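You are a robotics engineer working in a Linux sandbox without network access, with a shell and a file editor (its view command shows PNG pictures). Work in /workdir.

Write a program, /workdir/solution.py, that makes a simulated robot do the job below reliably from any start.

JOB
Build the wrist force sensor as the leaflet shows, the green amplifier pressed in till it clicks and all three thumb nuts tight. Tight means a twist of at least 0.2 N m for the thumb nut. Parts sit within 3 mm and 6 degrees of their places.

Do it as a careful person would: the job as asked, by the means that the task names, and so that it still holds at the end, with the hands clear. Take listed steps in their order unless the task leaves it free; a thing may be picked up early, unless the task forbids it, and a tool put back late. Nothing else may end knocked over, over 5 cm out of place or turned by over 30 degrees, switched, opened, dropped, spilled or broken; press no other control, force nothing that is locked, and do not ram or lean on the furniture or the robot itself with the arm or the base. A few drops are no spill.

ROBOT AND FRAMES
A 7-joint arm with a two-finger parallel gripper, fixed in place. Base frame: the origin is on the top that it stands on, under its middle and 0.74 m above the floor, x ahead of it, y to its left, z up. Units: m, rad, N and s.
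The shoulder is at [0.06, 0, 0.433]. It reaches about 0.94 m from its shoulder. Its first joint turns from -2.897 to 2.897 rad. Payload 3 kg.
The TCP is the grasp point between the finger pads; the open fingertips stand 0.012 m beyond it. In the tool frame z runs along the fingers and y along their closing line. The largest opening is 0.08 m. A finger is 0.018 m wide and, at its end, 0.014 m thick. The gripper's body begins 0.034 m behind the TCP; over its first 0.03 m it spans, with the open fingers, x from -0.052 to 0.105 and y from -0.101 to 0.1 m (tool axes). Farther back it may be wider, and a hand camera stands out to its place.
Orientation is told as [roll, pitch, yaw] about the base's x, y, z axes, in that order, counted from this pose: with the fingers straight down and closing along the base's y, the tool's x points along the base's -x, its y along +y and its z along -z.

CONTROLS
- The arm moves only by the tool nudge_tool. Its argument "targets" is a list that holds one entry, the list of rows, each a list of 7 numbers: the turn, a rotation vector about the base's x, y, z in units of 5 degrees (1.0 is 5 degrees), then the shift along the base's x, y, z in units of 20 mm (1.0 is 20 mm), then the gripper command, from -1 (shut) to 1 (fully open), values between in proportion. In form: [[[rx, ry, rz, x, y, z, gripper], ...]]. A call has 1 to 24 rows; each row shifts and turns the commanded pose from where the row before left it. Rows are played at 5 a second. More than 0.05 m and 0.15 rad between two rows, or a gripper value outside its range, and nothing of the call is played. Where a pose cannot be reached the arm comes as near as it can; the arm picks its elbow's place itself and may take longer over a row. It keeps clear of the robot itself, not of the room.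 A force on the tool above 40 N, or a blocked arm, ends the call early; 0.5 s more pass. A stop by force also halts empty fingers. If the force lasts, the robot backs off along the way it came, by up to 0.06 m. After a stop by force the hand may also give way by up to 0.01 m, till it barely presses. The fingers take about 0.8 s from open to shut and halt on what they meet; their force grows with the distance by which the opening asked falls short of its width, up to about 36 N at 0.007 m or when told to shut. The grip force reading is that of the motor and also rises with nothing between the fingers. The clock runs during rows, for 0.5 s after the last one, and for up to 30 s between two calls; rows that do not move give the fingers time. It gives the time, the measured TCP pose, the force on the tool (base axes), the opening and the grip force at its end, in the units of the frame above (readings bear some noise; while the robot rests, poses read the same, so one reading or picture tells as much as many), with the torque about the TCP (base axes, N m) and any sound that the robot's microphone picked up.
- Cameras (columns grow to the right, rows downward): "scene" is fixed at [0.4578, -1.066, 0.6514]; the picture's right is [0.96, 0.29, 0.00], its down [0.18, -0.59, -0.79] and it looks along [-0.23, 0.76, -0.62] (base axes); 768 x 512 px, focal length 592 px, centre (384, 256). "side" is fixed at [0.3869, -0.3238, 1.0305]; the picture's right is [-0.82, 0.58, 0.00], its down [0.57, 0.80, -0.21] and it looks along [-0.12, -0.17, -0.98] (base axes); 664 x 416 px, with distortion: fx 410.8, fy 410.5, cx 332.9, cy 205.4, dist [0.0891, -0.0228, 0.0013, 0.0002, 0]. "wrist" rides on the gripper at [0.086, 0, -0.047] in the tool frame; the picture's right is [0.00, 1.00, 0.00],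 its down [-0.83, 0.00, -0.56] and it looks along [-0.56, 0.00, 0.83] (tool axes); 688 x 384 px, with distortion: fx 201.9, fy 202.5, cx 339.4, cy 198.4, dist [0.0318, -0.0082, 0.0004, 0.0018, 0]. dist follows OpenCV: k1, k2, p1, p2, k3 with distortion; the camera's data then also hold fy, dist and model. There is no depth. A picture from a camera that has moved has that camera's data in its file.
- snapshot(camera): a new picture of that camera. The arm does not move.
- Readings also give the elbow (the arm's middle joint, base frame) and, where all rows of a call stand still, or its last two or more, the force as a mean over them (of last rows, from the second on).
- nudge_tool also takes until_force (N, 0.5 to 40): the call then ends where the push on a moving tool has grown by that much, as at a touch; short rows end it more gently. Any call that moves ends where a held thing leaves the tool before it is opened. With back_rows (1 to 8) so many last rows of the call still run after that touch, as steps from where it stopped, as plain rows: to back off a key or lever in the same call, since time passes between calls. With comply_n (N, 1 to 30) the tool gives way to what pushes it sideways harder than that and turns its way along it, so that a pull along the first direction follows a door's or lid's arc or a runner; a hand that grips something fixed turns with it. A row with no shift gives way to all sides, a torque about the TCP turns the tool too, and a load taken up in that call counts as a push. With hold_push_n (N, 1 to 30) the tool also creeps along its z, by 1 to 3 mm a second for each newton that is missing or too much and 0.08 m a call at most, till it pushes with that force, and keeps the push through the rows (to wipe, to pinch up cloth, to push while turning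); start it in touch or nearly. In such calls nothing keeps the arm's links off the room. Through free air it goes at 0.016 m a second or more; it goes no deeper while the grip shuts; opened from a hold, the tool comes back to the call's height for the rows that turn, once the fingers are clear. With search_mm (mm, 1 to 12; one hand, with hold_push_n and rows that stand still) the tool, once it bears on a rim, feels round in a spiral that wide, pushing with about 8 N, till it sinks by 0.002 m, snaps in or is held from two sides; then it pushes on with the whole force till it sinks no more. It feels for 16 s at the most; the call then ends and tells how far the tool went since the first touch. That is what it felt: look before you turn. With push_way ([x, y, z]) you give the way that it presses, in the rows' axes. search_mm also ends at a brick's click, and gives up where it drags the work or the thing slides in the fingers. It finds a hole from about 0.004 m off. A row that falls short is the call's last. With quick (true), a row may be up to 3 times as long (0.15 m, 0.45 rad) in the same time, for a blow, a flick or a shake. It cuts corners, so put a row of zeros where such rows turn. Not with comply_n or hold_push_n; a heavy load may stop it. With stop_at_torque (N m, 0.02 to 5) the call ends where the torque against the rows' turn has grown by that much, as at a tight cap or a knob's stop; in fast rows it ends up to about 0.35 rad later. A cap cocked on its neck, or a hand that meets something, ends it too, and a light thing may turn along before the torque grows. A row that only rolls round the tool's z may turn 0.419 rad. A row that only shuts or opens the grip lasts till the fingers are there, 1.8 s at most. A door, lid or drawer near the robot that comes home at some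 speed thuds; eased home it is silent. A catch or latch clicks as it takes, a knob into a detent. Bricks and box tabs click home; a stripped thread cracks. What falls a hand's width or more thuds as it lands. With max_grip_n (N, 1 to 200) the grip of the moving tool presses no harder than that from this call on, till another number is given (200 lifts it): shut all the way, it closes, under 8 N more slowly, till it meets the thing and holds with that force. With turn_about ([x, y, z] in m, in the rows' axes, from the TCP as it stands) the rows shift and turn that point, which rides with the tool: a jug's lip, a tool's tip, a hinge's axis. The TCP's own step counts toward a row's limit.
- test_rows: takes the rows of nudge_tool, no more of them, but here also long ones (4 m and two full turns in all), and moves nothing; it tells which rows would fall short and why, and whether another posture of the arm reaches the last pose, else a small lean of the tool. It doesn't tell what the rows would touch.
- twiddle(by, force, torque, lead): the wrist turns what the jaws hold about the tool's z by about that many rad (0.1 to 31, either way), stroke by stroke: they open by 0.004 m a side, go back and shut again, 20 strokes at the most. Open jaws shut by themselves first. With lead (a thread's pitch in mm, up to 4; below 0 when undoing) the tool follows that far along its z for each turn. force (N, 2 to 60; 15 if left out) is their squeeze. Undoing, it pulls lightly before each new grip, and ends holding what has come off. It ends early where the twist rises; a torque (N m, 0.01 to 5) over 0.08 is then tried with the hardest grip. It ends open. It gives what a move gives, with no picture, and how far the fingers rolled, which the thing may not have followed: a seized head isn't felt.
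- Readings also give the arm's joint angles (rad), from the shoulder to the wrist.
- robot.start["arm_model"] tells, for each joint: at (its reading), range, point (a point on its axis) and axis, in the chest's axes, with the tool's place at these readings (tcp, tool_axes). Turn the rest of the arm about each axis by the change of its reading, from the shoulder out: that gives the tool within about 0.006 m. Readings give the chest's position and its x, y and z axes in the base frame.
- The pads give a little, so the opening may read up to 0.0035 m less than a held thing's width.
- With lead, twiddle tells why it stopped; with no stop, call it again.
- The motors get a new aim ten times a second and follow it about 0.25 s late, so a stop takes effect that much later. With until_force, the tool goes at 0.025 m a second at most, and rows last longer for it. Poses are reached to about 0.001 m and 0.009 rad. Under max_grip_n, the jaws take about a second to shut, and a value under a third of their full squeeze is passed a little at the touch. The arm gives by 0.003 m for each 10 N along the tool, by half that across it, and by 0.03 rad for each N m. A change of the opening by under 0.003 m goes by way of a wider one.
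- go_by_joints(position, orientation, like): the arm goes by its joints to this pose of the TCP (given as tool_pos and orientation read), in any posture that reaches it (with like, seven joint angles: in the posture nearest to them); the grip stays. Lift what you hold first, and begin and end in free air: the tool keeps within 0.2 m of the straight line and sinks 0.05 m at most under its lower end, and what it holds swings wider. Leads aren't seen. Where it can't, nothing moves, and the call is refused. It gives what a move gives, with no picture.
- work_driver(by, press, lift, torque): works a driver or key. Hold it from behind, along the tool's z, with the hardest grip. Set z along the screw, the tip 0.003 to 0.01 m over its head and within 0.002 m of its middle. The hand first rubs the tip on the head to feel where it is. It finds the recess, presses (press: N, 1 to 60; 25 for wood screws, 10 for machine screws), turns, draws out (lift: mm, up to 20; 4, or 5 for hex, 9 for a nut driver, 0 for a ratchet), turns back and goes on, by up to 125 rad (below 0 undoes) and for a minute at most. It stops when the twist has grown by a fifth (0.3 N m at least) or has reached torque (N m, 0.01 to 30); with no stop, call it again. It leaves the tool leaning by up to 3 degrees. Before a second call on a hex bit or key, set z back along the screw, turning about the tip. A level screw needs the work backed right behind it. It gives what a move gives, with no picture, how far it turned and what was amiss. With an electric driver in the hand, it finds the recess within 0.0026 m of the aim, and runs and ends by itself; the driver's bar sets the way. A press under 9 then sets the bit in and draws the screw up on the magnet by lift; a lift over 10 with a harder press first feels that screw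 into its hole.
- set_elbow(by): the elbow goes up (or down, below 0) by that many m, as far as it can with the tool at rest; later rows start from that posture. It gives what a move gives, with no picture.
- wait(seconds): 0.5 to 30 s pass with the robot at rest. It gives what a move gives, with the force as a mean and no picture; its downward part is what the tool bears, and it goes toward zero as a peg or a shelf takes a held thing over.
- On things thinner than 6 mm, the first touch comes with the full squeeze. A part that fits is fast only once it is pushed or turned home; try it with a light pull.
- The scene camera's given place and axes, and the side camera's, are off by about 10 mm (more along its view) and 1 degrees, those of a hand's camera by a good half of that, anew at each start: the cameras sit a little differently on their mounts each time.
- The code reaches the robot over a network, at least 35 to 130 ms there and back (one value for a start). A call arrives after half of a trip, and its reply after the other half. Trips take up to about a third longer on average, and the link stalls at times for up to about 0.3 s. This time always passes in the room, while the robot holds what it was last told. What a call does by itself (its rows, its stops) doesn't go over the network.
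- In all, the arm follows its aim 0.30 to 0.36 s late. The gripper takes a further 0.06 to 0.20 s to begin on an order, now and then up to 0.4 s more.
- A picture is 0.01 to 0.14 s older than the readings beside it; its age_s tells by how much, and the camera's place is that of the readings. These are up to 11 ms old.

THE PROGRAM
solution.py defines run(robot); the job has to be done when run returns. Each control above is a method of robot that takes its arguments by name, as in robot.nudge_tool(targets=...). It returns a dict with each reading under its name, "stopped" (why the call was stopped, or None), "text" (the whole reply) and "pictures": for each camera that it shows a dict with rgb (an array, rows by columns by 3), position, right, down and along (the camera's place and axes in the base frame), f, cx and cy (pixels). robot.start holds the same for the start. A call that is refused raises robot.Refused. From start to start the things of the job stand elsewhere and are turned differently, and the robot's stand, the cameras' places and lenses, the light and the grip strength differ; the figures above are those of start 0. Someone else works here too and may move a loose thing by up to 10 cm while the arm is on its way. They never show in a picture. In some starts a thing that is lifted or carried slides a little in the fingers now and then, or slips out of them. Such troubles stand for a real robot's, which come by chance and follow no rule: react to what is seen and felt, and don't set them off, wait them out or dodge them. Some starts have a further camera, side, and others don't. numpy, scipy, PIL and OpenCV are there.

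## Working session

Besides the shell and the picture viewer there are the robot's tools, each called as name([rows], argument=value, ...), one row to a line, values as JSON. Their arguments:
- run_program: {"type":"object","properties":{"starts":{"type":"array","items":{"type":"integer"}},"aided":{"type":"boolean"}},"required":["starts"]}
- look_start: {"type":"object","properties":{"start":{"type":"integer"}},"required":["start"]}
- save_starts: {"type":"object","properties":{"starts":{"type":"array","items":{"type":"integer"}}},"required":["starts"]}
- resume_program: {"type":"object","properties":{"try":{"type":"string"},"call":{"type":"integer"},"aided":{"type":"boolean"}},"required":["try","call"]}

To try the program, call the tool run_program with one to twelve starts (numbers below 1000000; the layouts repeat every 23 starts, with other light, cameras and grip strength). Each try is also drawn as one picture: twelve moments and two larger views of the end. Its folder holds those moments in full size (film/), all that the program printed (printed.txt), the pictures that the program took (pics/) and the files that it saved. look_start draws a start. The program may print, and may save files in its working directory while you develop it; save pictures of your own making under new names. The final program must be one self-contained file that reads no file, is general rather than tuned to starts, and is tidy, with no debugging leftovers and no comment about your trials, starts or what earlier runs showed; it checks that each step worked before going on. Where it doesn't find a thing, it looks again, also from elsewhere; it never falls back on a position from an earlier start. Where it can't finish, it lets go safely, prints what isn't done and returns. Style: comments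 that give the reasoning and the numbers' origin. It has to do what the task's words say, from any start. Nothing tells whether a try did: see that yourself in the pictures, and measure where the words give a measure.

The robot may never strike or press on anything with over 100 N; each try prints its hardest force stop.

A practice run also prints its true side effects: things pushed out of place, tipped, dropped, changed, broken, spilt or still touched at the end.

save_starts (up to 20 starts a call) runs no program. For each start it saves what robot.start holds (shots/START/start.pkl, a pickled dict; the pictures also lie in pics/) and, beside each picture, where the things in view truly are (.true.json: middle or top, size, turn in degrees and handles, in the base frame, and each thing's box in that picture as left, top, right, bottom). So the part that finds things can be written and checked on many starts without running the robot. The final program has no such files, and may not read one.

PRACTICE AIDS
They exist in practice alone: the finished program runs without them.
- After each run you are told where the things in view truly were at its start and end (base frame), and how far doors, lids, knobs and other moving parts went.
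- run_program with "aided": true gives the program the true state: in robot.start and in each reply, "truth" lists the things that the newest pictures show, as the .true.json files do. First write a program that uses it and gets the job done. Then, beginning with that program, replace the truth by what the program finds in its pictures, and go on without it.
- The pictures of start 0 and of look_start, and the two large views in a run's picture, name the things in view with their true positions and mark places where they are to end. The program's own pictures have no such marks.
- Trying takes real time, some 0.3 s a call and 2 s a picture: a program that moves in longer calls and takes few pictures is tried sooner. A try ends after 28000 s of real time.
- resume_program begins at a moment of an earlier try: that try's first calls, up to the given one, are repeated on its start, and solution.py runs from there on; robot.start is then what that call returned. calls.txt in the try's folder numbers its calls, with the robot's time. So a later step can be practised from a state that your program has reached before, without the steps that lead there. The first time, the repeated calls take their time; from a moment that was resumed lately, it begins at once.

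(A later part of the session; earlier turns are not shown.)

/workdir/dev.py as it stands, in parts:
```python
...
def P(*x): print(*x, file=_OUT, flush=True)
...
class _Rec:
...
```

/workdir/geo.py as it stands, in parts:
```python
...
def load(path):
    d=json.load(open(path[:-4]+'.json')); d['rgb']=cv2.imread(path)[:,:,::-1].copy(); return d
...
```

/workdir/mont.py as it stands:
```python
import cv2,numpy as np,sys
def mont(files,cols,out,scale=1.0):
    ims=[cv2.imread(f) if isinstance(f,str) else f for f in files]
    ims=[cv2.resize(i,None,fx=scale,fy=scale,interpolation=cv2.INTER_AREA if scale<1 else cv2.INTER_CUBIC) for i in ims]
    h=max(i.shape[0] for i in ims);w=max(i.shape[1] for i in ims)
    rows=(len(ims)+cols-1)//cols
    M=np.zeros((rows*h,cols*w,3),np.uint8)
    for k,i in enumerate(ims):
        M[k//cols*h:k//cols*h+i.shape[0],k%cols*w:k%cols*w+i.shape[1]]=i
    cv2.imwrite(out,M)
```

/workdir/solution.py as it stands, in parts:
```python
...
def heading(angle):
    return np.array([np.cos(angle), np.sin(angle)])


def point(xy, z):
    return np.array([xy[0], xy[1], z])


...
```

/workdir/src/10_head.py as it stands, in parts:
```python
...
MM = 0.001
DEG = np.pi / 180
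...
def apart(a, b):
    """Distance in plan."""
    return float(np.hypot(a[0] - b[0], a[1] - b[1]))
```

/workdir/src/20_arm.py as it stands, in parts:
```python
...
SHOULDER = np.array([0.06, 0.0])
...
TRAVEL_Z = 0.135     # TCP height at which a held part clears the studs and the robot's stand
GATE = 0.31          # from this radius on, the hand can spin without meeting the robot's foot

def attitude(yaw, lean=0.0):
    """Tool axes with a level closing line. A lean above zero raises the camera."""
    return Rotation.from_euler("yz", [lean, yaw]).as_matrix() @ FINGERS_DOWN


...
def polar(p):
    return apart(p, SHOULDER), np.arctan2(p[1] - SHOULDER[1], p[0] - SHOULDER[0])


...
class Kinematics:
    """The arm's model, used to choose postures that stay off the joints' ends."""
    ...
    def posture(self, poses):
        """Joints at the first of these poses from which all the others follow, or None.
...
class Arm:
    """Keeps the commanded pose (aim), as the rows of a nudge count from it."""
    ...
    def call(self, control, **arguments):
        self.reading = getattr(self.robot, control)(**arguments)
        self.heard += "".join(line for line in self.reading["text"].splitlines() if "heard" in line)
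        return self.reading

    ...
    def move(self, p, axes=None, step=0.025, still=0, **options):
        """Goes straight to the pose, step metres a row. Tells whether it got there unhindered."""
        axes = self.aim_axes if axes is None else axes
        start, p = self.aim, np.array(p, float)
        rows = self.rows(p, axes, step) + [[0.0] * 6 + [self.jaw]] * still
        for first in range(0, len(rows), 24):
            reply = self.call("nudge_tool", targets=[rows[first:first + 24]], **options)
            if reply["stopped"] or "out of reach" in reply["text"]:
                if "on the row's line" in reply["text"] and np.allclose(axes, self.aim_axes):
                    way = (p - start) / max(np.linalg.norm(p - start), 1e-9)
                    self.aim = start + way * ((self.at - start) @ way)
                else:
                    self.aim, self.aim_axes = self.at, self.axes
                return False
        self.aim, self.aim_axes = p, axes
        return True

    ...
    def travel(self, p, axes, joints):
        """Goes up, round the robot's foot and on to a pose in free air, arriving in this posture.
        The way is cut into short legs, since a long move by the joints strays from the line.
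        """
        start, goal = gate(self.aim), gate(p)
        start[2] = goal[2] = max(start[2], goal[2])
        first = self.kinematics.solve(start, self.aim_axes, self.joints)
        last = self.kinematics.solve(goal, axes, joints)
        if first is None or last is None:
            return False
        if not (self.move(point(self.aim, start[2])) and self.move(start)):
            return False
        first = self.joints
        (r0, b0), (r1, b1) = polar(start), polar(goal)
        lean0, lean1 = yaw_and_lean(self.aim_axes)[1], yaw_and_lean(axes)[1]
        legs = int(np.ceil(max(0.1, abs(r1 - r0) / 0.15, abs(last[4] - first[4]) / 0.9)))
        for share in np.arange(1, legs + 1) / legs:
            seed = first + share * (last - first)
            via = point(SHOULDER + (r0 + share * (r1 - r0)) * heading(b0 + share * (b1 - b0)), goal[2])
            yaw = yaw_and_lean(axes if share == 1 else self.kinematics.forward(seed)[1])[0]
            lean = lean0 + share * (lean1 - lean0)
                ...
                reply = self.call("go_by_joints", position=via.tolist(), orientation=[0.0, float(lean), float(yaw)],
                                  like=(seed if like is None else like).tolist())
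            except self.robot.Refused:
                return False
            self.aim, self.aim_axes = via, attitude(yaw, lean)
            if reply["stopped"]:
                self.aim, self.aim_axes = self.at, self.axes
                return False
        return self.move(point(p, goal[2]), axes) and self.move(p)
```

run_program(starts=[8], aided=true)

```text
start 8: the program crashed; ended at 47 s after 37 calls; force stops 1, the hardest at 40 N; side effects: none; picture: runs/011_start8/film.png
truly, at the start (base frame, m): load cell middle [0.189, -0.227, 0.013], turned 10.0 degrees; load cap middle [0.343, -0.336, 0.006], turned 36.0 degrees; preload bush middle [0.122, -0.249, 0.008], turned 135.0 degrees; load cell middle [0.384, -0.245, 0.013], turned -2.0 degrees; load cap middle [0.345, -0.457, 0.006], turned -8.0 degrees; preload bush middle [0.417, -0.377, 0.008], turned -147.0 degrees; load cell middle [0.334, -0.169, 0.013], turned 34.0 degrees; load cap middle [0.294, -0.099, 0.006], turned -67.0 degrees; preload bush middle [0.141, -0.331, 0.008], turned 163.0 degrees; housing ring middle [0.346, -0.572, 0.015], turned 86.0 degrees; tool plate middle [0.115, -0.56, 0.011], turned -34.0 degrees; amplifier module middle [0.251, -0.561, 0.008], turned 89.0 degrees; thumb nut middle [0.39, -0.307, 0.008], turned -112.0 degrees; thumb nut middle [0.355, -0.399, 0.008], turned 16.0 degrees; thumb nut middle [0.378, -0.022, 0.008], turned -123.0 degrees; sensor flange middle [0.235, -0.395, 0.039], turned 90.0 degrees
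truly, at the end (base frame, m): load cell middle [0.189, -0.227, 0.013], turned 10.0 degrees; load cap middle [0.343, -0.336, 0.006], turned 36.0 degrees; preload bush middle [0.122, -0.249, 0.008], turned 135.0 degrees; load cell middle [0.384, -0.245, 0.013], turned -2.0 degrees; load cap middle [0.345, -0.457, 0.006], turned -8.0 degrees; preload bush middle [0.417, -0.377, 0.008], turned -147.0 degrees; load cell middle [0.334, -0.169, 0.013], turned 34.0 degrees; load cap middle [0.294, -0.099, 0.006], turned -67.0 degrees; preload bush middle [0.141, -0.331, 0.008], turned 163.0 degrees; housing ring middle [0.348, -0.572, 0.015], turned 86.0 degrees; tool plate middle [0.115, -0.56, 0.011], turned -34.0 degrees; amplifier module middle [0.234, -0.395, 0.032], turned 0.0 degrees; thumb nut middle [0.39, -0.307, 0.008], turned -112.0 degrees; thumb nut middle [0.355, -0.399, 0.008], turned 16.0 degrees; thumb nut middle [0.378, -0.022, 0.008], turned -123.0 degrees; sensor flange middle [0.235, -0.395, 0.039], turned 90.0 degrees
Traceback (most recent call last):
  File "solution.py", line 302, in run
    p.pick('load cell',0.0175,0.03)
    ~~~~~~^^^^^^^^^^^^^^^^^^^^^^^^^
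  File "solution.py", line 279, in pick
    y=s.to(point(c,0.135),ys,point(c,0.02))
  File "solution.py", line 267, in to
    raise Trouble('no posture')
<run_path>.Trouble: no posture
```

```bash
cd /workdir; cut -c1-260 runs/011_start8/out.txt
```

```text
 #1 nudge 0.9 [397.0, -278.4, 248.9] [0.0, 0.0, 0.1] F [0.7, 0.1, -0.1] w 79.9 q [-0.7, 0.0, -0.0, 2.6, 0.0, 0.5, -0.7] 
 #2 snap scene
 #3 nudge 2.6 [396.6, -278.2, 248.4] [0.0, 0.0, 0.0] F [0.01, -0.09, -0.01] w 45.0 q [-0.7, 0.0, -0.0, 2.6, 0.0, 0.5, -0.7] 
 #4 nudge 3.6 [396.6, -278.2, 248.4] [0.0, 0.0, 0.0] F [-0.12, 0.08, 0.06] w 45.0 q [-0.7, 0.0, -0.0, 2.6, 0.0, 0.5, -0.7] 
 #5 nudge 4.5 [396.6, -278.2, 248.4] [0.0, 0.0, 0.0] F [-0.06, 0.17, -0.2] w 45.0 q [-0.7, 0.0, -0.0, 2.6, 0.0, 0.5, -0.7] 
 #6 go_by 6.9 [352.6, -424.0, 249.4] [0.1, -0.3, 44.5] F [0.0, -0.3, -0.4] w 45.0 q [-0.9, 0.2, -0.0, 2.3, 0.0, 0.6, -1.8] 
 #7 go_by 9.2 [250.7, -561.0, 249.6] [0.1, -0.2, 88.8] F [0.2, -0.2, -0.2] w 45.0 q [-1.2, 0.4, -0.0, 2.1, 0.0, 0.7, -2.8] 
 #8 nudge 10.2 [250.9, -560.9, 249.7] [0.1, -0.1, 88.7] F [-0.03, -0.24, -0.15] w 45.0 q [-1.2, 0.4, -0.0, 2.1, 0.0, 0.7, -2.8] 
 #9 nudge 11.9 [250.4, -559.3, 134.5] [0.1, -0.1, 88.7] F [-0.1, 0.8, 0.0] w 45.0 q [-1.2, 0.6, -0.0, 2.0, 0.0, 0.5, -2.8] 
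 #10 snap scene
 #11 nudge 13.0 [250.4, -559.2, 134.7] [0.1, -0.1, 88.7] F [0.02, -0.25, -0.05] w 45.0 q [-1.2, 0.6, -0.0, 2.0, 0.0, 0.5, -2.8] 
 #12 nudge 14.6 [250.5, -561.0, 59.2] [0.1, -0.2, 88.7] F [0.1, 0.1, -0.5] w 45.0 q [-1.2, 0.8, 0.0, 2.0, -0.0, 0.4, -2.8] 
 #13 nudge 15.7 [251.3, -560.2, 40.6] [0.1, -0.1, 88.7] F [-0.3, 1.1, 0.8] w 45.1 q [-1.2, 0.9, 0.0, 1.9, -0.0, 0.4, -2.8] STOP stopped in row 3: the force on the tool passed its limit at 40 N (the readings are from after the stop); the commanded pose is now t
 #14 nudge 16.9 [250.6, -561.7, 26.0] [0.1, -0.1, 88.7] F [-0.3, 0.2, 0.3] w 44.7 q [-1.2, 0.9, 0.0, 1.9, -0.0, 0.3, -2.8] 
 #15 nudge 18.0 [251.6, -561.7, 24.0] [-0.2, 0.1, 88.8] F [-0.3, 1.5, 4.4] w 44.9 q [-1.3, 0.9, 0.0, 1.9, -0.0, 0.3, -2.8] 
 #16 nudge 19.1 [251.8, -561.8, 23.6] [-0.6, 0.3, 88.8] F [-2.8, 1.6, 9.9] w 44.6 q [-1.3, 0.9, 0.0, 1.9, -0.0, 0.3, -2.8] 
 #17 nudge 20.3 [251.7, -561.8, 23.5] [-0.9, 0.4, 88.8] F [-3.0, 2.4, 14.9] w 44.6 q [-1.3, 0.9, 0.0, 1.9, -0.0, 0.3, -2.8] 
 #18 nudge 21.8 [250.9, -559.6, 16.1] [0.2, -0.3, 88.7] F [-0.53, 0.42, 2.82] w 21.5 q [-1.2, 0.9, 0.0, 1.9, -0.0, 0.3, -2.8] 
RES grip amplifier module [0.251, -0.561, 0.008] 89.0 yaw 89.0 z 0.0235 w 0.0215
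 #19 nudge 23.6 [251.2, -561.2, 60.9] [0.2, -0.3, 88.7] F [-0.9, -0.8, 0.2] w 21.5 q [-1.3, 0.8, 0.0, 2.0, -0.0, 0.4, -2.8] 
 #20 nudge 25.1 [251.4, -561.6, 136.7] [0.2, -0.3, 88.7] F [-0.2, 0.1, -0.1] w 21.5 q [-1.3, 0.6, 0.0, 2.0, -0.0, 0.5, -2.8] 
 #21 snap wrist
 #22 nudge 26.2 [251.5, -561.7, 136.6] [0.2, -0.3, 88.7] F [-0.26, -0.18, -0.23] w 21.5 q [-1.3, 0.6, 0.0, 2.0, -0.0, 0.5, -2.8] 
 #23 nudge 27.2 [251.5, -561.7, 136.7] [0.2, -0.3, 88.7] F [0.32, -0.32, -0.2] w 21.5 q [-1.3, 0.6, 0.0, 2.0, -0.0, 0.5, -2.8] 
 #24 go_by 29.2 [246.2, -477.2, 134.8] [0.1, 0.0, 44.7] F [0.1, 0.8, -0.7] w 21.5 q [-1.2, 0.5, 0.0, 2.3, -0.0, 0.3, -2.0] 
 #25 go_by 31.2 [234.9, -395.2, 135.1] [-0.1, 0.1, 0.3] F [-0.6, -0.2, -0.8] w 21.5 q [-1.1, 0.4, -0.0, 2.6, 0.0, 0.2, -1.2] 
 #26 nudge 32.2 [234.9, -395.1, 134.8] [-0.1, 0.1, -0.2] F [0.29, -0.23, -0.05] w 21.5 q [-1.1, 0.4, -0.0, 2.6, 0.0, 0.2, -1.2] 
 #27 nudge 33.1 [234.9, -395.1, 134.8] [-0.1, 0.1, -0.2] F [0.07, 0.14, 0.01] w 21.5 q [-1.1, 0.4, -0.0, 2.6, 0.0, 0.2, -1.2] 
 #28 nudge 34.9 [235.3, -395.8, 54.2] [-0.2, 0.1, -0.2] F [0.3, -0.2, 0.1] w 21.5 q [-1.1, 0.6, -0.0, 2.5, 0.0, 0.0, -1.2] 
 #29 nudge 36.0 [235.8, -394.4, 55.1] [-0.1, 0.1, -0.2] F [-0.2, -0.5, -0.3] w 21.5 q [-1.1, 0.6, -0.0, 2.5, 0.0, 0.0, -1.2] 
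 #30 nudge 37.1 [234.6, -394.9, 54.9] [-0.1, 0.1, -0.2] F [-0.4, 0.0, -0.1] w 21.5 q [-1.1, 0.6, -0.0, 2.5, 0.0, 0.0, -1.2] 
 #31 nudge 38.3 [234.7, -395.0, 55.0] [-0.1, 0.1, -0.2] F [-0.7, 0.5, -0.7] w 21.5 q [-1.1, 0.6, -0.0, 2.5, 0.0, 0.0, -1.2] 
 #32 nudge 42.4 [235.0, -394.6, 40.6] [-0.1, 0.1, -0.2] F [-0.2, 0.9, 0.5] w 21.5 q [-1.1, 0.7, -0.0, 2.5, 0.0, 0.0, -1.2] STOP
RES down False [ 235.  -394.6   40.6] [-0.2, 0.9, 0.5]
 #33 nudge 44.0 [234.2, -395.4, 40.9] [-0.2, 0.2, -0.1] F [0.78, 0.51, 0.44] w 30.6 q [-1.1, 0.7, -0.0, 2.5, 0.0, 0.0, -1.2] 
 #34 nudge 45.7 [234.8, -393.9, 134.6] [-0.1, 0.1, -0.2] F [-0.4, 0.3, -0.1] w 30.6 q [-1.1, 0.3, -0.0, 2.6, 0.0, 0.2, -1.1] 
 #35 snap wrist
RES state amplifier module [0.234, -0.395, 0.032] 0.0 12 [0.022, 0.042]
 #36 snap scene
 #37 nudge 47.1 [235.0, -394.0, 134.5] [-0.1, 0.1, -0.2] F [-0.01, -0.02, -0.02] w 30.6 q [-1.1, 0.4, -0.0, 2.6, 0.0, 0.2, -1.1] 
```

View /workdir/runs/011_start8/film.png

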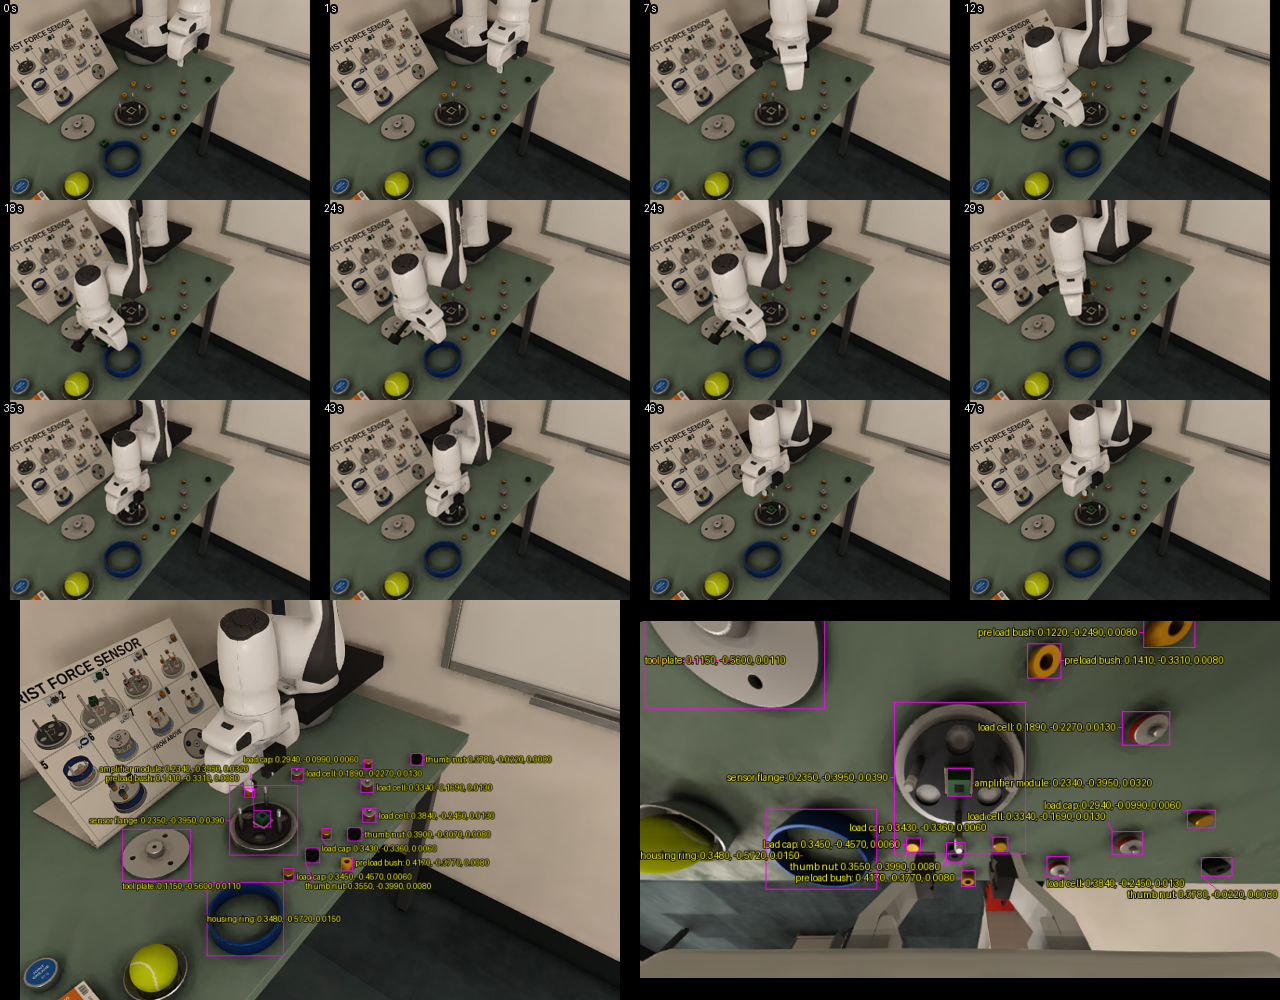

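```bash
cd /workdir; python -c "
from mont import mont
mont([f'shots/{i}/pics/000_{c}.png' for i in (4,14,19) for c in ('scene','side')],2,'v/a.png',0.9)"
```

```text
(no output)
```

View /workdir/v/a.png

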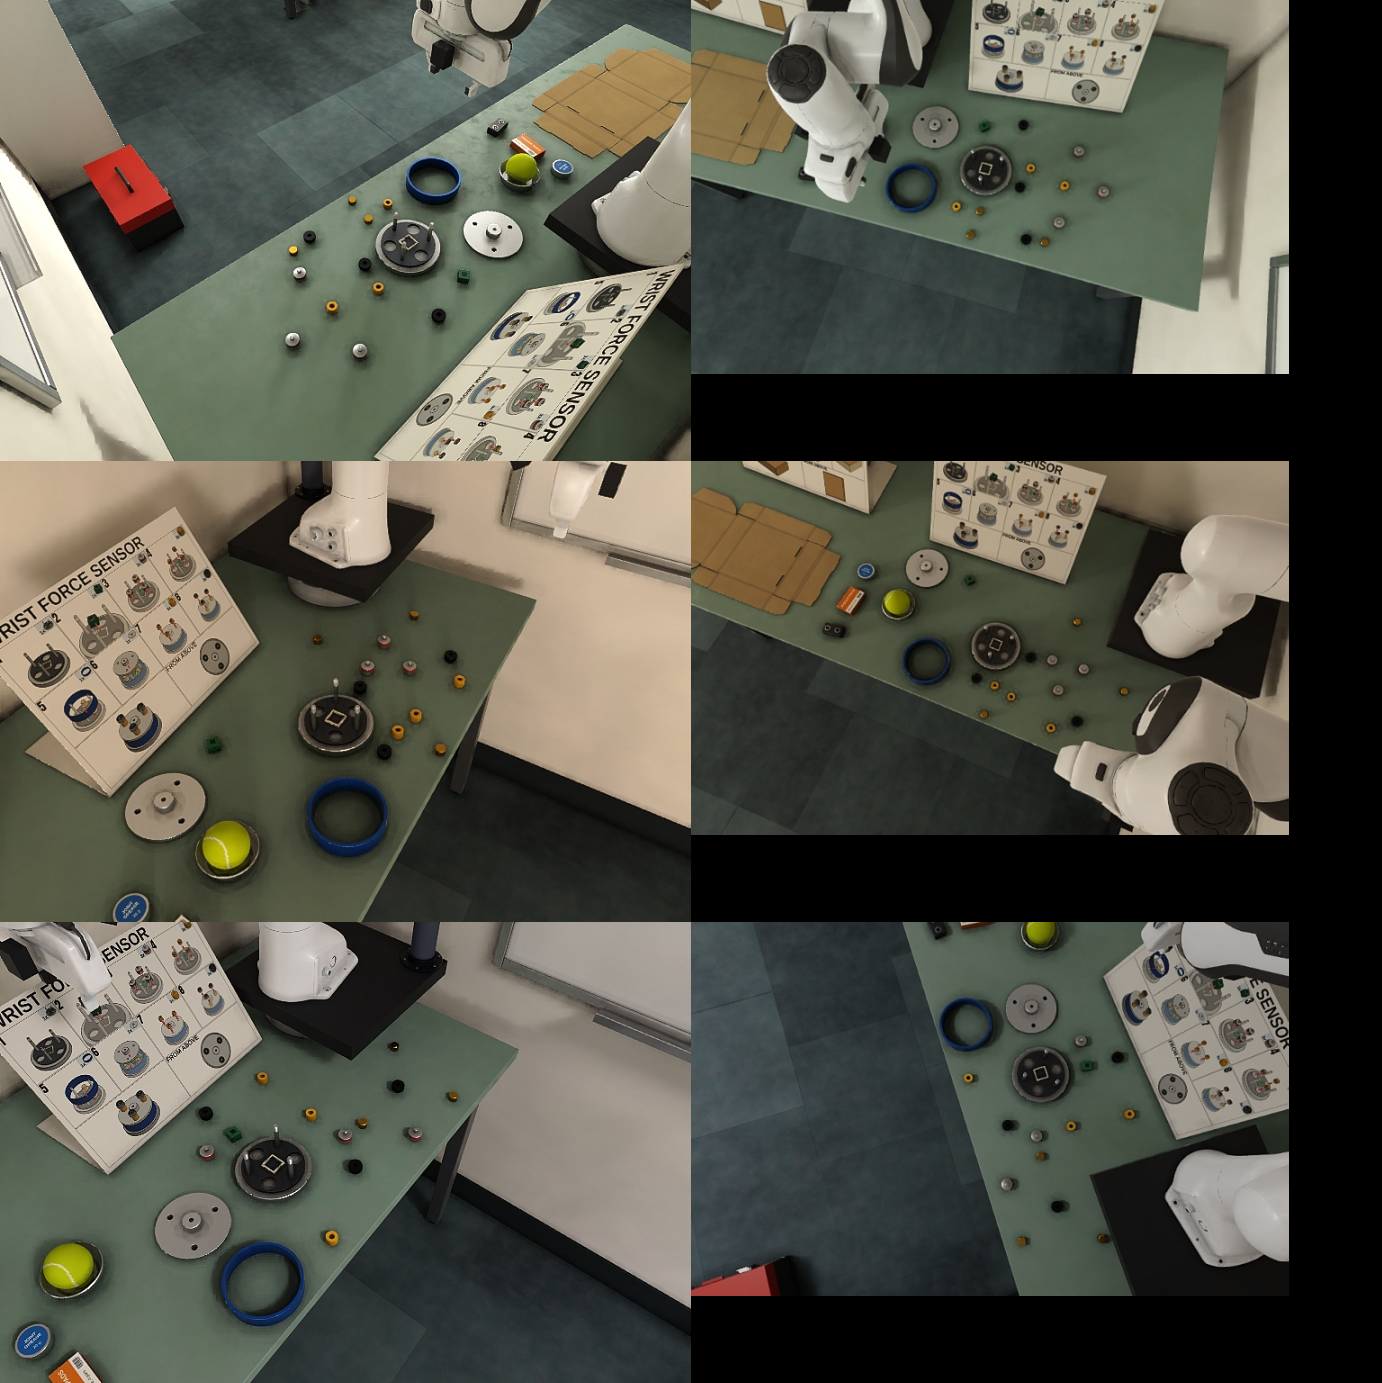

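```bash
cd /workdir; cat > src/15_parts.py <<'E'


# ---------------------------------------------------------------- the kit

# Sizes as measured in close pictures and with the fingers; heights count from the bench.
RIM_R, RIM_Z = 66 * MM, 15.5 * MM            # the flange's metal rim
DISC_R, DISC_Z = 55 * MM, 21.7 * MM          # the black disc on it
SOCKET_HALF, SOCKET_Z = 13 * MM, 26 * MM     # middle line of the cream socket's frame
STUD_CIRCLE, STUD_R, STUD_Z = 42 * MM, 4 * MM, 78 * MM
POCKET_CIRCLE, POCKET_R = 38 * MM, 13 * MM   # the pockets lie midway between the studs
THIRDS = np.arange(3) * 120 * DEG
E
cat > src/30_view.py <<'E'


# ---------------------------------------------------------------- pictures

class View:
    """A picture and its camera. The mount is that camera's error: a shift and a rotation vector."""

    def __init__(self, picture, mount=(0.0,) * 6):
        self.rgb = np.asarray(picture["rgb"])[..., :3].astype(np.float32)
        self.given_place = np.array(picture["position"], float)
        axes = np.transpose([picture["right"], picture["down"], picture["along"]])
        self.given_axes = Rotation.from_matrix(axes).as_matrix()
        self.focal = np.array([picture["f"], picture.get("fy", picture["f"])])
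        self.middle = np.array([picture["cx"], picture["cy"]])
        self.distortion = np.array(picture.get("dist", [0.0] * 5), float)
        self.set_mount(mount)
        # The root evens out the grain and the contrast of edges between dark and bright things.
        self.even = cv2.GaussianBlur(np.sqrt(self.rgb * 255), (0, 0), 0.6)
        red, green, blue = cv2.split(np.log(cv2.GaussianBlur(self.rgb, (0, 0), 0.9) + 4))
        # Ratios of the channels do not change with light and shade. Counted from the bench's own
        # colour, the commonest mild green, they do not change with the camera's cast either.
        colour = np.dstack([green - (red + blue) / 2, red - blue, (red + green + blue) / 3])
        mild = colour[(abs(colour[..., 0] - 0.19) < 0.08) & (colour[..., 1] > -0.2)]
        colour -= np.median(mild, axis=0) if len(mild) > 100 else (0.17, 0.1, 4.5)
        self.green, self.warm, self.bright = cv2.split(colour)
        self.bench = (abs(self.green) < 0.075) & (abs(self.warm) < 0.2)

    def set_mount(self, mount):
        self.place = self.given_place + self.given_axes @ mount[:3]
        self.axes = self.given_axes @ Rotation.from_rotvec(mount[3:]).as_matrix()

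    def project(self, points):
        """Pixels of these points; those behind the camera or far to its side land off the picture."""
        local = (points - self.place) @ self.axes
        x, y = np.moveaxis(local[..., :2] / np.maximum(local[..., 2:], 1e-4), -1, 0).clip(-2.3, 2.3)
        k1, k2, p1, p2, _ = self.distortion
        square = np.minimum(x * x + y * y, 5)
        gain = 1 + k1 * square + k2 * square ** 2
        return np.stack([x * gain + 2 * p1 * x * y + p2 * (square + 2 * x * x),
                         y * gain + 2 * p2 * x * y + p1 * (square + 2 * y * y)], -1) * self.focal + self.middle

    def ground(self, pixel, z):
        """Where the ray through a pixel meets the level z, or None."""
        plain = (np.array([[pixel]], float) - self.middle) / self.focal
        ray = self.axes @ np.r_[cv2.undistortPoints(plain, np.eye(3), self.distortion).ravel(), 1]
        return (self.place + ray * (z - self.place[2]) / ray[2])[:2] if ray[2] < -0.2 else None

    def inside(self, pixels):
        return np.all((pixels > 2) & (pixels < np.array(self.rgb.shape[1::-1]) - 3), axis=-1)

    def sample(self, layer, points):
        """A layer's values at these points, zero outside the picture."""
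        return read_pixels(layer, self.project(points))


def read_pixels(layer, pixels):
    grid = pixels.reshape(-1, pixels.shape[-2], 2).astype(np.float32)
    values = cv2.remap(layer.astype(np.float32, copy=False), grid, None, cv2.INTER_LINEAR)
    return values.reshape(pixels.shape[:-1] + layer.shape[2:])


def level_grid(centre, half, cell, z):
    steps = np.arange(-half, half + cell / 2, cell)
    x, y = np.meshgrid(steps + centre[0], steps + centre[1])
    return np.dstack([x, y, np.full_like(x, z)])


def flange_guesses(view, centre=SHOULDER, half=0.76):
    """The likeliest places of the flange: a dark, colourless disc with a pale middle on the bench."""
    cell = 4 * MM
    grid = level_grid(centre, half, cell, DISC_Z)

    def mean(layer, inner, outer):
        radius = np.linalg.norm(level_grid((0, 0), np.ceil(outer / cell) * cell, cell, 0), axis=2)
        kernel = (radius >= inner) & (radius <= outer)
        return cv2.filter2D(view.sample(layer, grid), -1, kernel / kernel.sum())

    grey = (view.green < -0.07) & (abs(view.warm) < 0.35)
    pale_middle = mean(view.bright, 0.009, 0.016) - mean(view.bright, 0.02, 0.028)
    dark = mean(view.bright, 0.078, 0.1) - mean(view.bright, 0.02, 0.05)
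    score = (np.minimum(mean(grey, 0, 0.06), mean(view.bench, 0.078, 0.1))
             + 0.5 * pale_middle.clip(-0.5, 0.5) + 0.5 * dark.clip(-0.5, 0.3))
    guesses = []
    while len(guesses) < 3 and score.max() > 0.55:
        best = grid.reshape(-1, 3)[score.argmax()]
        guesses.append((float(score.max()), best[:2]))
        score[np.linalg.norm(grid - best, axis=2) < 0.09] = 0
    return guesses
E
cat > lib.py <<'E'
import glob,pickle,json,time,sys
exec(''.join(open(f).read() for f in sorted(glob.glob('/workdir/src/*.py'))))
from mont import mont
def start(i): return pickle.load(open(f'/workdir/shots/{i}/start.pkl','rb'))
def calls(run):
    f=open(glob.glob(f'/workdir/runs/{run}*/calls.pkl')[0],'rb'); out=[pickle.load(f)]
    while True:
        try: out.append(pickle.load(f))
        except (EOFError,pickle.UnpicklingError): return out
def bgr(v): return np.ascontiguousarray(v.rgb[:,:,::-1]).astype(np.uint8)
FLT={i:(0.235,-0.395) for i in range(23)}; FLT.update({2:(.395,.235),19:(.395,.235),18:(.345,.285),6:(.395,.185),4:(.355,-.285),9:(.355,-.285),21:(.355,-.285)})
E
cat > t9.py <<'E'
from lib import *
for i in range(23):
    s=start(i); o=[]
    for c,p in s['pictures'].items():
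        t=time.time(); v=View(p); g=flange_guesses(v)
        o.append(c+' '+' '.join('%.2f@%d'%(a,1000*apart(b,FLT[i])) for a,b in g))
    print(i,*o,round(time.time()-t,2),sep=' | ')
E
python t9.py
```

```text
0 | scene 1.35@15 0.83@156 0.81@379 | wrist 0.87@545 0.83@410 0.81@468 | side 1.39@5 0.82@162 0.82@309 | 0.47
1 | scene 1.37@24 0.79@299 0.72@299 | wrist 1.19@20 1.10@374 1.03@174 | side 1.40@3 0.80@335 0.79@351 | 0.45
2 | scene 1.34@33 0.82@175 0.77@306 | wrist 1.27@5 0.99@439 0.84@321 | side 1.39@7 0.87@167 0.78@289 | 0.42
3 | scene 1.38@15 0.93@356 0.90@177 | wrist 1.26@11 0.82@295 0.80@368 | side 1.40@13 0.87@168 0.78@421 | 0.5
4 | scene 1.23@26 0.95@1075 0.87@364 | wrist 1.33@3 0.90@201 0.74@180 | side 1.39@21 0.93@333 0.91@160 | 0.33
5 | scene 1.36@12 0.85@209 0.82@365 | wrist 1.10@5 0.82@215 0.81@220 | side 1.40@13 0.85@184 0.83@504 | 0.46
6 | scene 1.38@15 0.85@358 0.78@278 | wrist 0.99@29 0.78@254 0.76@184 | side 1.40@5 0.85@173 0.81@372 | 0.66
7 | scene 1.32@19 0.83@391 0.81@167 | wrist 1.13@10 0.75@302 0.68@221 | side 1.37@1 0.82@153 0.80@179 | 0.53
8 | scene 1.35@14 0.84@338 0.80@217 | wrist 0.80@253 0.69@353 0.65@303 | side 1.40@7 0.84@203 0.78@325 | 0.92
9 | scene 1.38@5 0.83@193 0.81@365 | wrist 1.08@12 0.72@250 0.71@338 | side 1.39@13 0.82@191 0.78@312 | 0.62
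10 | scene 1.33@14 0.91@343 0.87@286 | wrist 0.80@244 0.79@7 0.77@353 | side 1.38@8 0.88@254 0.85@472 | 0.39
11 | scene 1.31@18 0.91@262 0.85@315 | wrist 0.93@17 0.76@428 0.74@344 | side 1.38@5 0.80@244 0.79@335 | 0.59
12 | scene 1.39@18 0.94@348 0.85@191 | wrist 1.35@1 0.71@288 0.71@157 | side 1.40@13 0.86@194 0.84@199 | 0.5
13 | scene 1.36@5 0.83@331 0.79@238 | wrist 0.74@201 0.69@498 0.56@420 | side 1.40@10 0.83@435 0.80@240 | 0.26
14 | scene 1.35@21 0.90@370 0.76@347 | wrist 0.72@393 0.72@479 0.62@231 | side 1.39@3 0.83@424 0.80@342 | 0.28
15 | scene 1.35@21 0.81@230 0.80@413 | wrist 1.40@7 0.77@364 0.76@186 | side 1.39@15 0.77@411 0.77@181 | 0.26
16 | scene 1.38@29 0.89@226 0.86@398 | wrist 1.40@5 0.74@282 0.58@394 | side 1.36@4 0.93@247 0.88@220 | 0.24
17 | scene 1.36@15 0.93@265 0.87@347 | wrist 0.66@411 0.58@343 0.58@256 | side 1.40@9 0.82@195 0.78@325 | 0.23
18 | scene 1.35@10 0.85@346 0.83@289 | wrist 1.36@4 0.91@266 0.79@384 | side 1.12@5 0.82@246 0.76@183 | 0.26
19 | scene 1.37@14 0.88@182 0.82@274 | wrist 0.83@55 0.81@158 0.76@285 | side 1.39@15 0.87@172 0.80@278 | 0.26
20 | scene 1.30@13 0.83@199 0.79@163 | wrist 1.37@5 0.75@263 0.71@221 | side 1.37@9 0.86@195 0.81@216 | 0.2
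21 | scene 1.39@13 0.98@235 0.89@321 | wrist 1.38@4 0.78@286 0.74@346 | side 1.30@19 0.75@267 0.73@293 | 0.28
22 | scene 1.37@31 0.83@371 0.81@190 | wrist 1.28@47 0.78@268 0.76@203 | side 1.40@51 0.87@192 0.81@386 | 0.23
```

```bash
cd /workdir; cat t3.py; python - <<'E'
import pickle,numpy as np
L=pickle.load(open('runs/005_start0/log.pkl','rb'))
for i,(t,r,s) in enumerate(L): print(i,t,r['tool_pos'],r['orientation'],end=' | ')
E
```

```text
from geo import *
from mont import mont
ims=[]
for i,c in ((0,'scene'),(2,'scene'),(9,'side'),(13,'side'),(19,'side'),(21,'side')):
    v=V(load(f'shots/{i}/pics/000_{c}.png'))
    im=ortho(v,(0,0),0.1,0.3,0.00125)[:,:,::-1].copy()
    im=np.clip(255*(im/255)**0.6,0,255).astype(np.uint8)
    for k in range(0,480,40):
        col=(0,0,255) if k==240 else (255,200,0)
        cv2.line(im,(k,0),(k,480),col,1); cv2.line(im,(0,k),(480,k),col,1)
    ims.append(im)
mont(ims,3,'v/a.png')
0 fl [0.2829, -0.3666, 0.1282] [-0.007, -0.262, -2.614] | 1 fl [0.2472, -0.3876, 0.1218] [-0.001, 0.0, -2.618] | 2 fl [0.2209, -0.4021, 0.1121] [-0.003, 0.262, -2.627] | 3 fl [0.1957, -0.4171, 0.1025] [-0.003, 0.595, -2.622] | 4 fl [0.2499, -0.341, 0.1282] [-0.004, -0.264, -1.831] | 5 fl [0.2391, -0.3808, 0.1223] [-0.005, -0.002, -1.835] | 6 fl [0.2309, -0.4097, 0.1137] [0.002, 0.262, -1.831] | 7 fl [0.2241, -0.4388, 0.1027] [-0.002, 0.597, -1.834] | 8 fl [0.2073, -0.3467, 0.128] [0.004, -0.267, -1.047] | 9 fl [0.2272, -0.3827, 0.1224] [-0.002, 0.0, -1.044] | 10 fl [0.2423, -0.4084, 0.114] [-0.003, 0.26, -1.044] | 11 fl [0.2571, -0.4343, 0.1036] [0.004, 0.595, -1.045] | 12 fl [0.1813, -0.3801, 0.1283] [0.0, -0.262, -0.264] | 13 fl [0.2212, -0.3913, 0.122] [0.002, 0.002, -0.264] | 14 fl [0.2499, -0.3988, 0.1135] [0.001, 0.257, -0.26] | 15 fl [0.2786, -0.4072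, 0.1027] [0.006, 0.591, -0.262] | 16 fl [0.1872, -0.4235, 0.1288] [0.002, -0.262, 0.522] | 17 fl [0.2224, -0.4023, 0.1227] [0.002, 0.0, 0.527] | 18 fl [0.2498, -0.3873, 0.1134] [0.002, 0.26, 0.524] | 19 fl [0.2736, -0.3725, 0.1022] [0.0, 0.593, 0.529] | 20 bush [0.3873, -0.4079, 0.0775] [-0.002, -0.349, -1.567] | 21 bush [0.3885, -0.4406, 0.0667] [0.0, 0.0, -1.569] | 22 bush [0.4024, -0.4302, 0.0659] [-0.002, -0.004, -0.351] | 23 bush [0.4062, -0.4476, 0.0613] [-0.004, 0.256, -0.867] | 24 cap [0.3878, -0.3579, 0.0783] [-0.005, -0.344, -1.564] | 25 cap [0.389, -0.3892, 0.0667] [0.007, 0.0, -1.571] | 26 cap [0.4033, -0.3793, 0.066] [0.002, -0.005, -0.347] | 27 cap [0.4077, -0.3976, 0.0607] [-0.002, 0.262, -0.867] | 28 cell [0.2725, -0.0854, 0.128] [0.016, -0.339, -1.597] | 29 cell [0.2717, -0.1135, 0.0672] [0.0, -0.004, -1.564] | 30 cell [0.2861, -0.103, 0.0664] [0.0, 0.0, -0.354] | 31 cell [0.2903, -0.12, 0.0612] [-0.004, 0.262, -0.874] | 32 nut [0.3184, -0.2483, 0.0785] [0.007, -0.347, -1.573] | 33 nut [0.3188, -0.2804, 0.0673] [-0.002, 0.0, -1.571] | 34 nut [0.336, -0.2681, 0.0666] [-0.002, 0.0, -0.352] | 35 nut [0.3375, -0.2871, 0.0593] [-0.001, 0.26, -0.869] | 36 amp [0.0909, -0.3124, 0.0765] [0.0, -0.346, -1.576] | 37 amp [0.091, -0.3462, 0.0678] [0.002, 0.0, -1.567] | 38 amp [0.0825, -0.3435, 0.0669] [0.0, 0.0, -2.088] | 39 amp [0.0649, -0.346, 0.0607] [0.002, 0.265, -2.618] | 40 plate [0.1868, -0.5193, 0.089] [0.003, -0.347, -1.571] | 41 plate [0.1867, -0.5487, 0.096] [0.002, 0.002, -1.576] | 42 plate [0.1892, -0.5492, 0.0962] [0.0, 0.003, -2.62] | 43 plate [0.1738, -0.5747, 0.0919] [0.0, 0.345, -2.089] | 44 ring [0.3472, -0.5672, 0.0892] [-0.003, -0.347, -1.572] | 45 ring [0.3461, -0.5971, 0.0959] [-0.004, -0.009, -1.573] | 46 ring [0.3497, -0.5982, 0.0957] [0.002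, 0.002, -2.613] | 47 ring [0.3343, -0.6224, 0.0914] [0.0, 0.347, -2.096] | 
```

```bash
cd /workdir; cat > t9.py <<'E'
from lib import *
K=Kinematics(start(0)); print(np.round(K.low,2),np.round(K.high,2))
for lean in (0,20,34):
  for z in (0.015,0.06,0.135,0.2,0.25,0.3,0.35):
    o=''
    for r in np.arange(0.16,0.86,0.02):
        q=K.posture([(np.array([0.06+r,0,z]),attitude(0,lean*DEG))])
        o+='.' if q is None else ('P' if abs(q[4])<1 else 'F')
    print(lean,'%.3f'%z,o)
t=time.time(); K.posture([(np.array([0.06+.2,0,.1]),attitude(0))]); print(time.time()-t)
print([ (i,np.round(start(i)['tool_pos'],2).tolist()) for i in range(23)])
E
python t9.py
```

```text
[-2.86 -1.73 -2.86  0.1  -2.86 -0.58 -3.65] [2.86 1.73 2.86 3.04 2.86 3.12 2.08]
0 0.015 FFFFFPPPPPPPPPPPPPPPPPPPPPPPPPP....
0 0.060 FFFFFPPPPPPPPPPPPPPPPPPPPPPPPPPP...
0 0.135 .FFFFFFFPPPPPPPPPPPPPPPPPPPPPPPPP..
0 0.200 ......FFFPPPPPPPPPPPPPPPPPPPPPPPP..
0 0.250 .........PPPPPPPPPPPPPPPPPPPPPPPP..
0 0.300 ........PPPPPPPPPPPPPPPPPPPPPPPPP..
0 0.350 .......PPPPPPPPPPPPPPPPPPPPPPPPP...
20 0.015 PPPPPPPPPPPPPPPPPPPPPPPPPPPP.......
20 0.060 FFPPPPPPPPPPPPPPPPPPPPPPPPPP.......
20 0.135 FF..PPPPPPPPPPPPPPPPPPPPPPPPP......
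20 0.200 .....PPPPPPPPPPPPPPPPPPPPPPPP......
20 0.250 .....PPPPPPPPPPPPPPPPPPPPPPPP......
20 0.300 ....PPPPPPPPPPPPPPPPPPPPPPPPP......
20 0.350 ...PPPPPPPPPPPPPPPPPPPPPPPPP.......
34 0.015 PPPPPPPPPPPPPPPPPPPPPPPPP..........
34 0.060 PPPPPPPPPPPPPPPPPPPPPPPPPP.........
34 0.135 ..PPPPPPPPPPPPPPPPPPPPPPPP.........
34 0.200 ..PPPPPPPPPPPPPPPPPPPPPPPP.........
34 0.250 ..PPPPPPPPPPPPPPPPPPPPPPPP.........
34 0.300 .PPPPPPPPPPPPPPPPPPPPPPPPP.........
34 0.350 PPPPPPPPPPPPPPPPPPPPPPPPPP.........
0.04993271827697754
[(0, [0.51, -0.22, 0.28]), (1, [-0.06, -0.53, 0.25]), (2, [0.45, 0.15, 0.3]), (3, [0.11, -0.45, 0.34]), (4, [0.16, -0.4, 0.26]), (5, [0.01, -0.51, 0.31]), (6, [0.48, -0.01, 0.29]), (7, [0.32, -0.39, 0.29]), (8, [0.4, -0.28, 0.27]), (9, [0.45, -0.18, 0.33]), (10, [0.38, -0.33, 0.35]), (11, [0.36, -0.32, 0.34]), (12, [0.22, -0.35, 0.3]), (13, [0.48, -0.07, 0.32]), (14, [0.48, -0.1, 0.34]), (15, [0.19, -0.36, 0.35]), (16, [0.27, -0.47, 0.35]), (17, [0.42, -0.18, 0.27]), (18, [0.29, 0.4, 0.26]), (19, [0.48, -0.03, 0.32]), (20, [0.26, -0.44, 0.27]), (21, [0.27, -0.37, 0.31]), (22, [0.06, -0.49, 0.32])]
```

```bash
cd /workdir; python - <<'E'
s=open('src/20_arm.py').read()
s=s.replace('''GATE = 0.31          # from this radius on, the hand can spin without meeting the robot's foot''','''HOVER_Z = 0.095      # TCP height at which the empty fingers just clear the studs
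GATE = 0.35          # from this radius on, every posture reaches and the hand can spin freely''')
s=s.replace('''        axes = self.aim_axes if axes is None else axes
        start, p = self.aim, np.array(p, float)
''','''        axes = self.aim_axes if axes is None else axes
        start, p = self.aim, np.array(p, float)
        if np.allclose(p, start, atol=1e-5) and np.allclose(axes, self.aim_axes):
            return True
''')
s=s.replace('''        if not (self.move(point(self.aim, start[2])) and self.move(start)):
            return False
''','''        if not (self.move(point(self.aim, max(self.aim[2], HOVER_Z))) and self.move(start)):
            return False
''')
s=s.replace('''        return self.move(point(p, goal[2]), axes) and self.move(p)''','''        return self.move(p, axes)''')
open('src/20_arm.py','w').write(s)
E
cat > run_probe.py <<'E'
def run(robot):
    r=_Rec(robot); a=Arm(r); K=a.kinematics
    g=max((g for c,p in robot.start['pictures'].items() if c!='wrist' for g in flange_guesses(View(p))),key=lambda g:g[0])[1]
    b=polar(g)[1]
    def to(p,yaw,lean=0):
        R=attitude(yaw,lean); q=K.posture([(p,R)])
        if q is None or not a.travel(p,R,q): P('RES fail',p,yaw); return False
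        a.call('nudge_tool',targets=[[[0.]*6+[a.jaw]]])
        return r.snapshot(camera='wrist')
    a.move(point(a.aim,max(a.aim[2],0.3)))
    T={}
    for k in (-90,0,90,180):
        s=to(point(g,0.30),b+k*DEG)
        for t in s['truth']: T[(t['name'],round(t['centre'][0],2),round(t['centre'][1],2))]=t
    a.move(point(g,0.135))
    for k in (180,90,0,-90): to(point(g,0.135),b+k*DEG)
    seen=set()
    for t in sorted(T.values(),key=lambda t:polar(t['centre'])[1]):
        if t['name'] in seen or polar(t['centre'])[0]<0.3 or t['name'].split()[-1] not in 'cell cap bush nut module ring plate'.split(): continue
        seen.add(t['name']); c=np.array(t['centre'][:2]); yaw=polar(c)[1]+np.random.uniform(-1.5,3)
        if 'ring' in t['name']: c=c+0.058*heading(yaw+np.pi/2)
        a.jaw=0.0
        to(point(c,HOVER_Z),yaw)
E
cat src/*.py dev.py run_probe.py > solution.py
```

```text
(no output)
```

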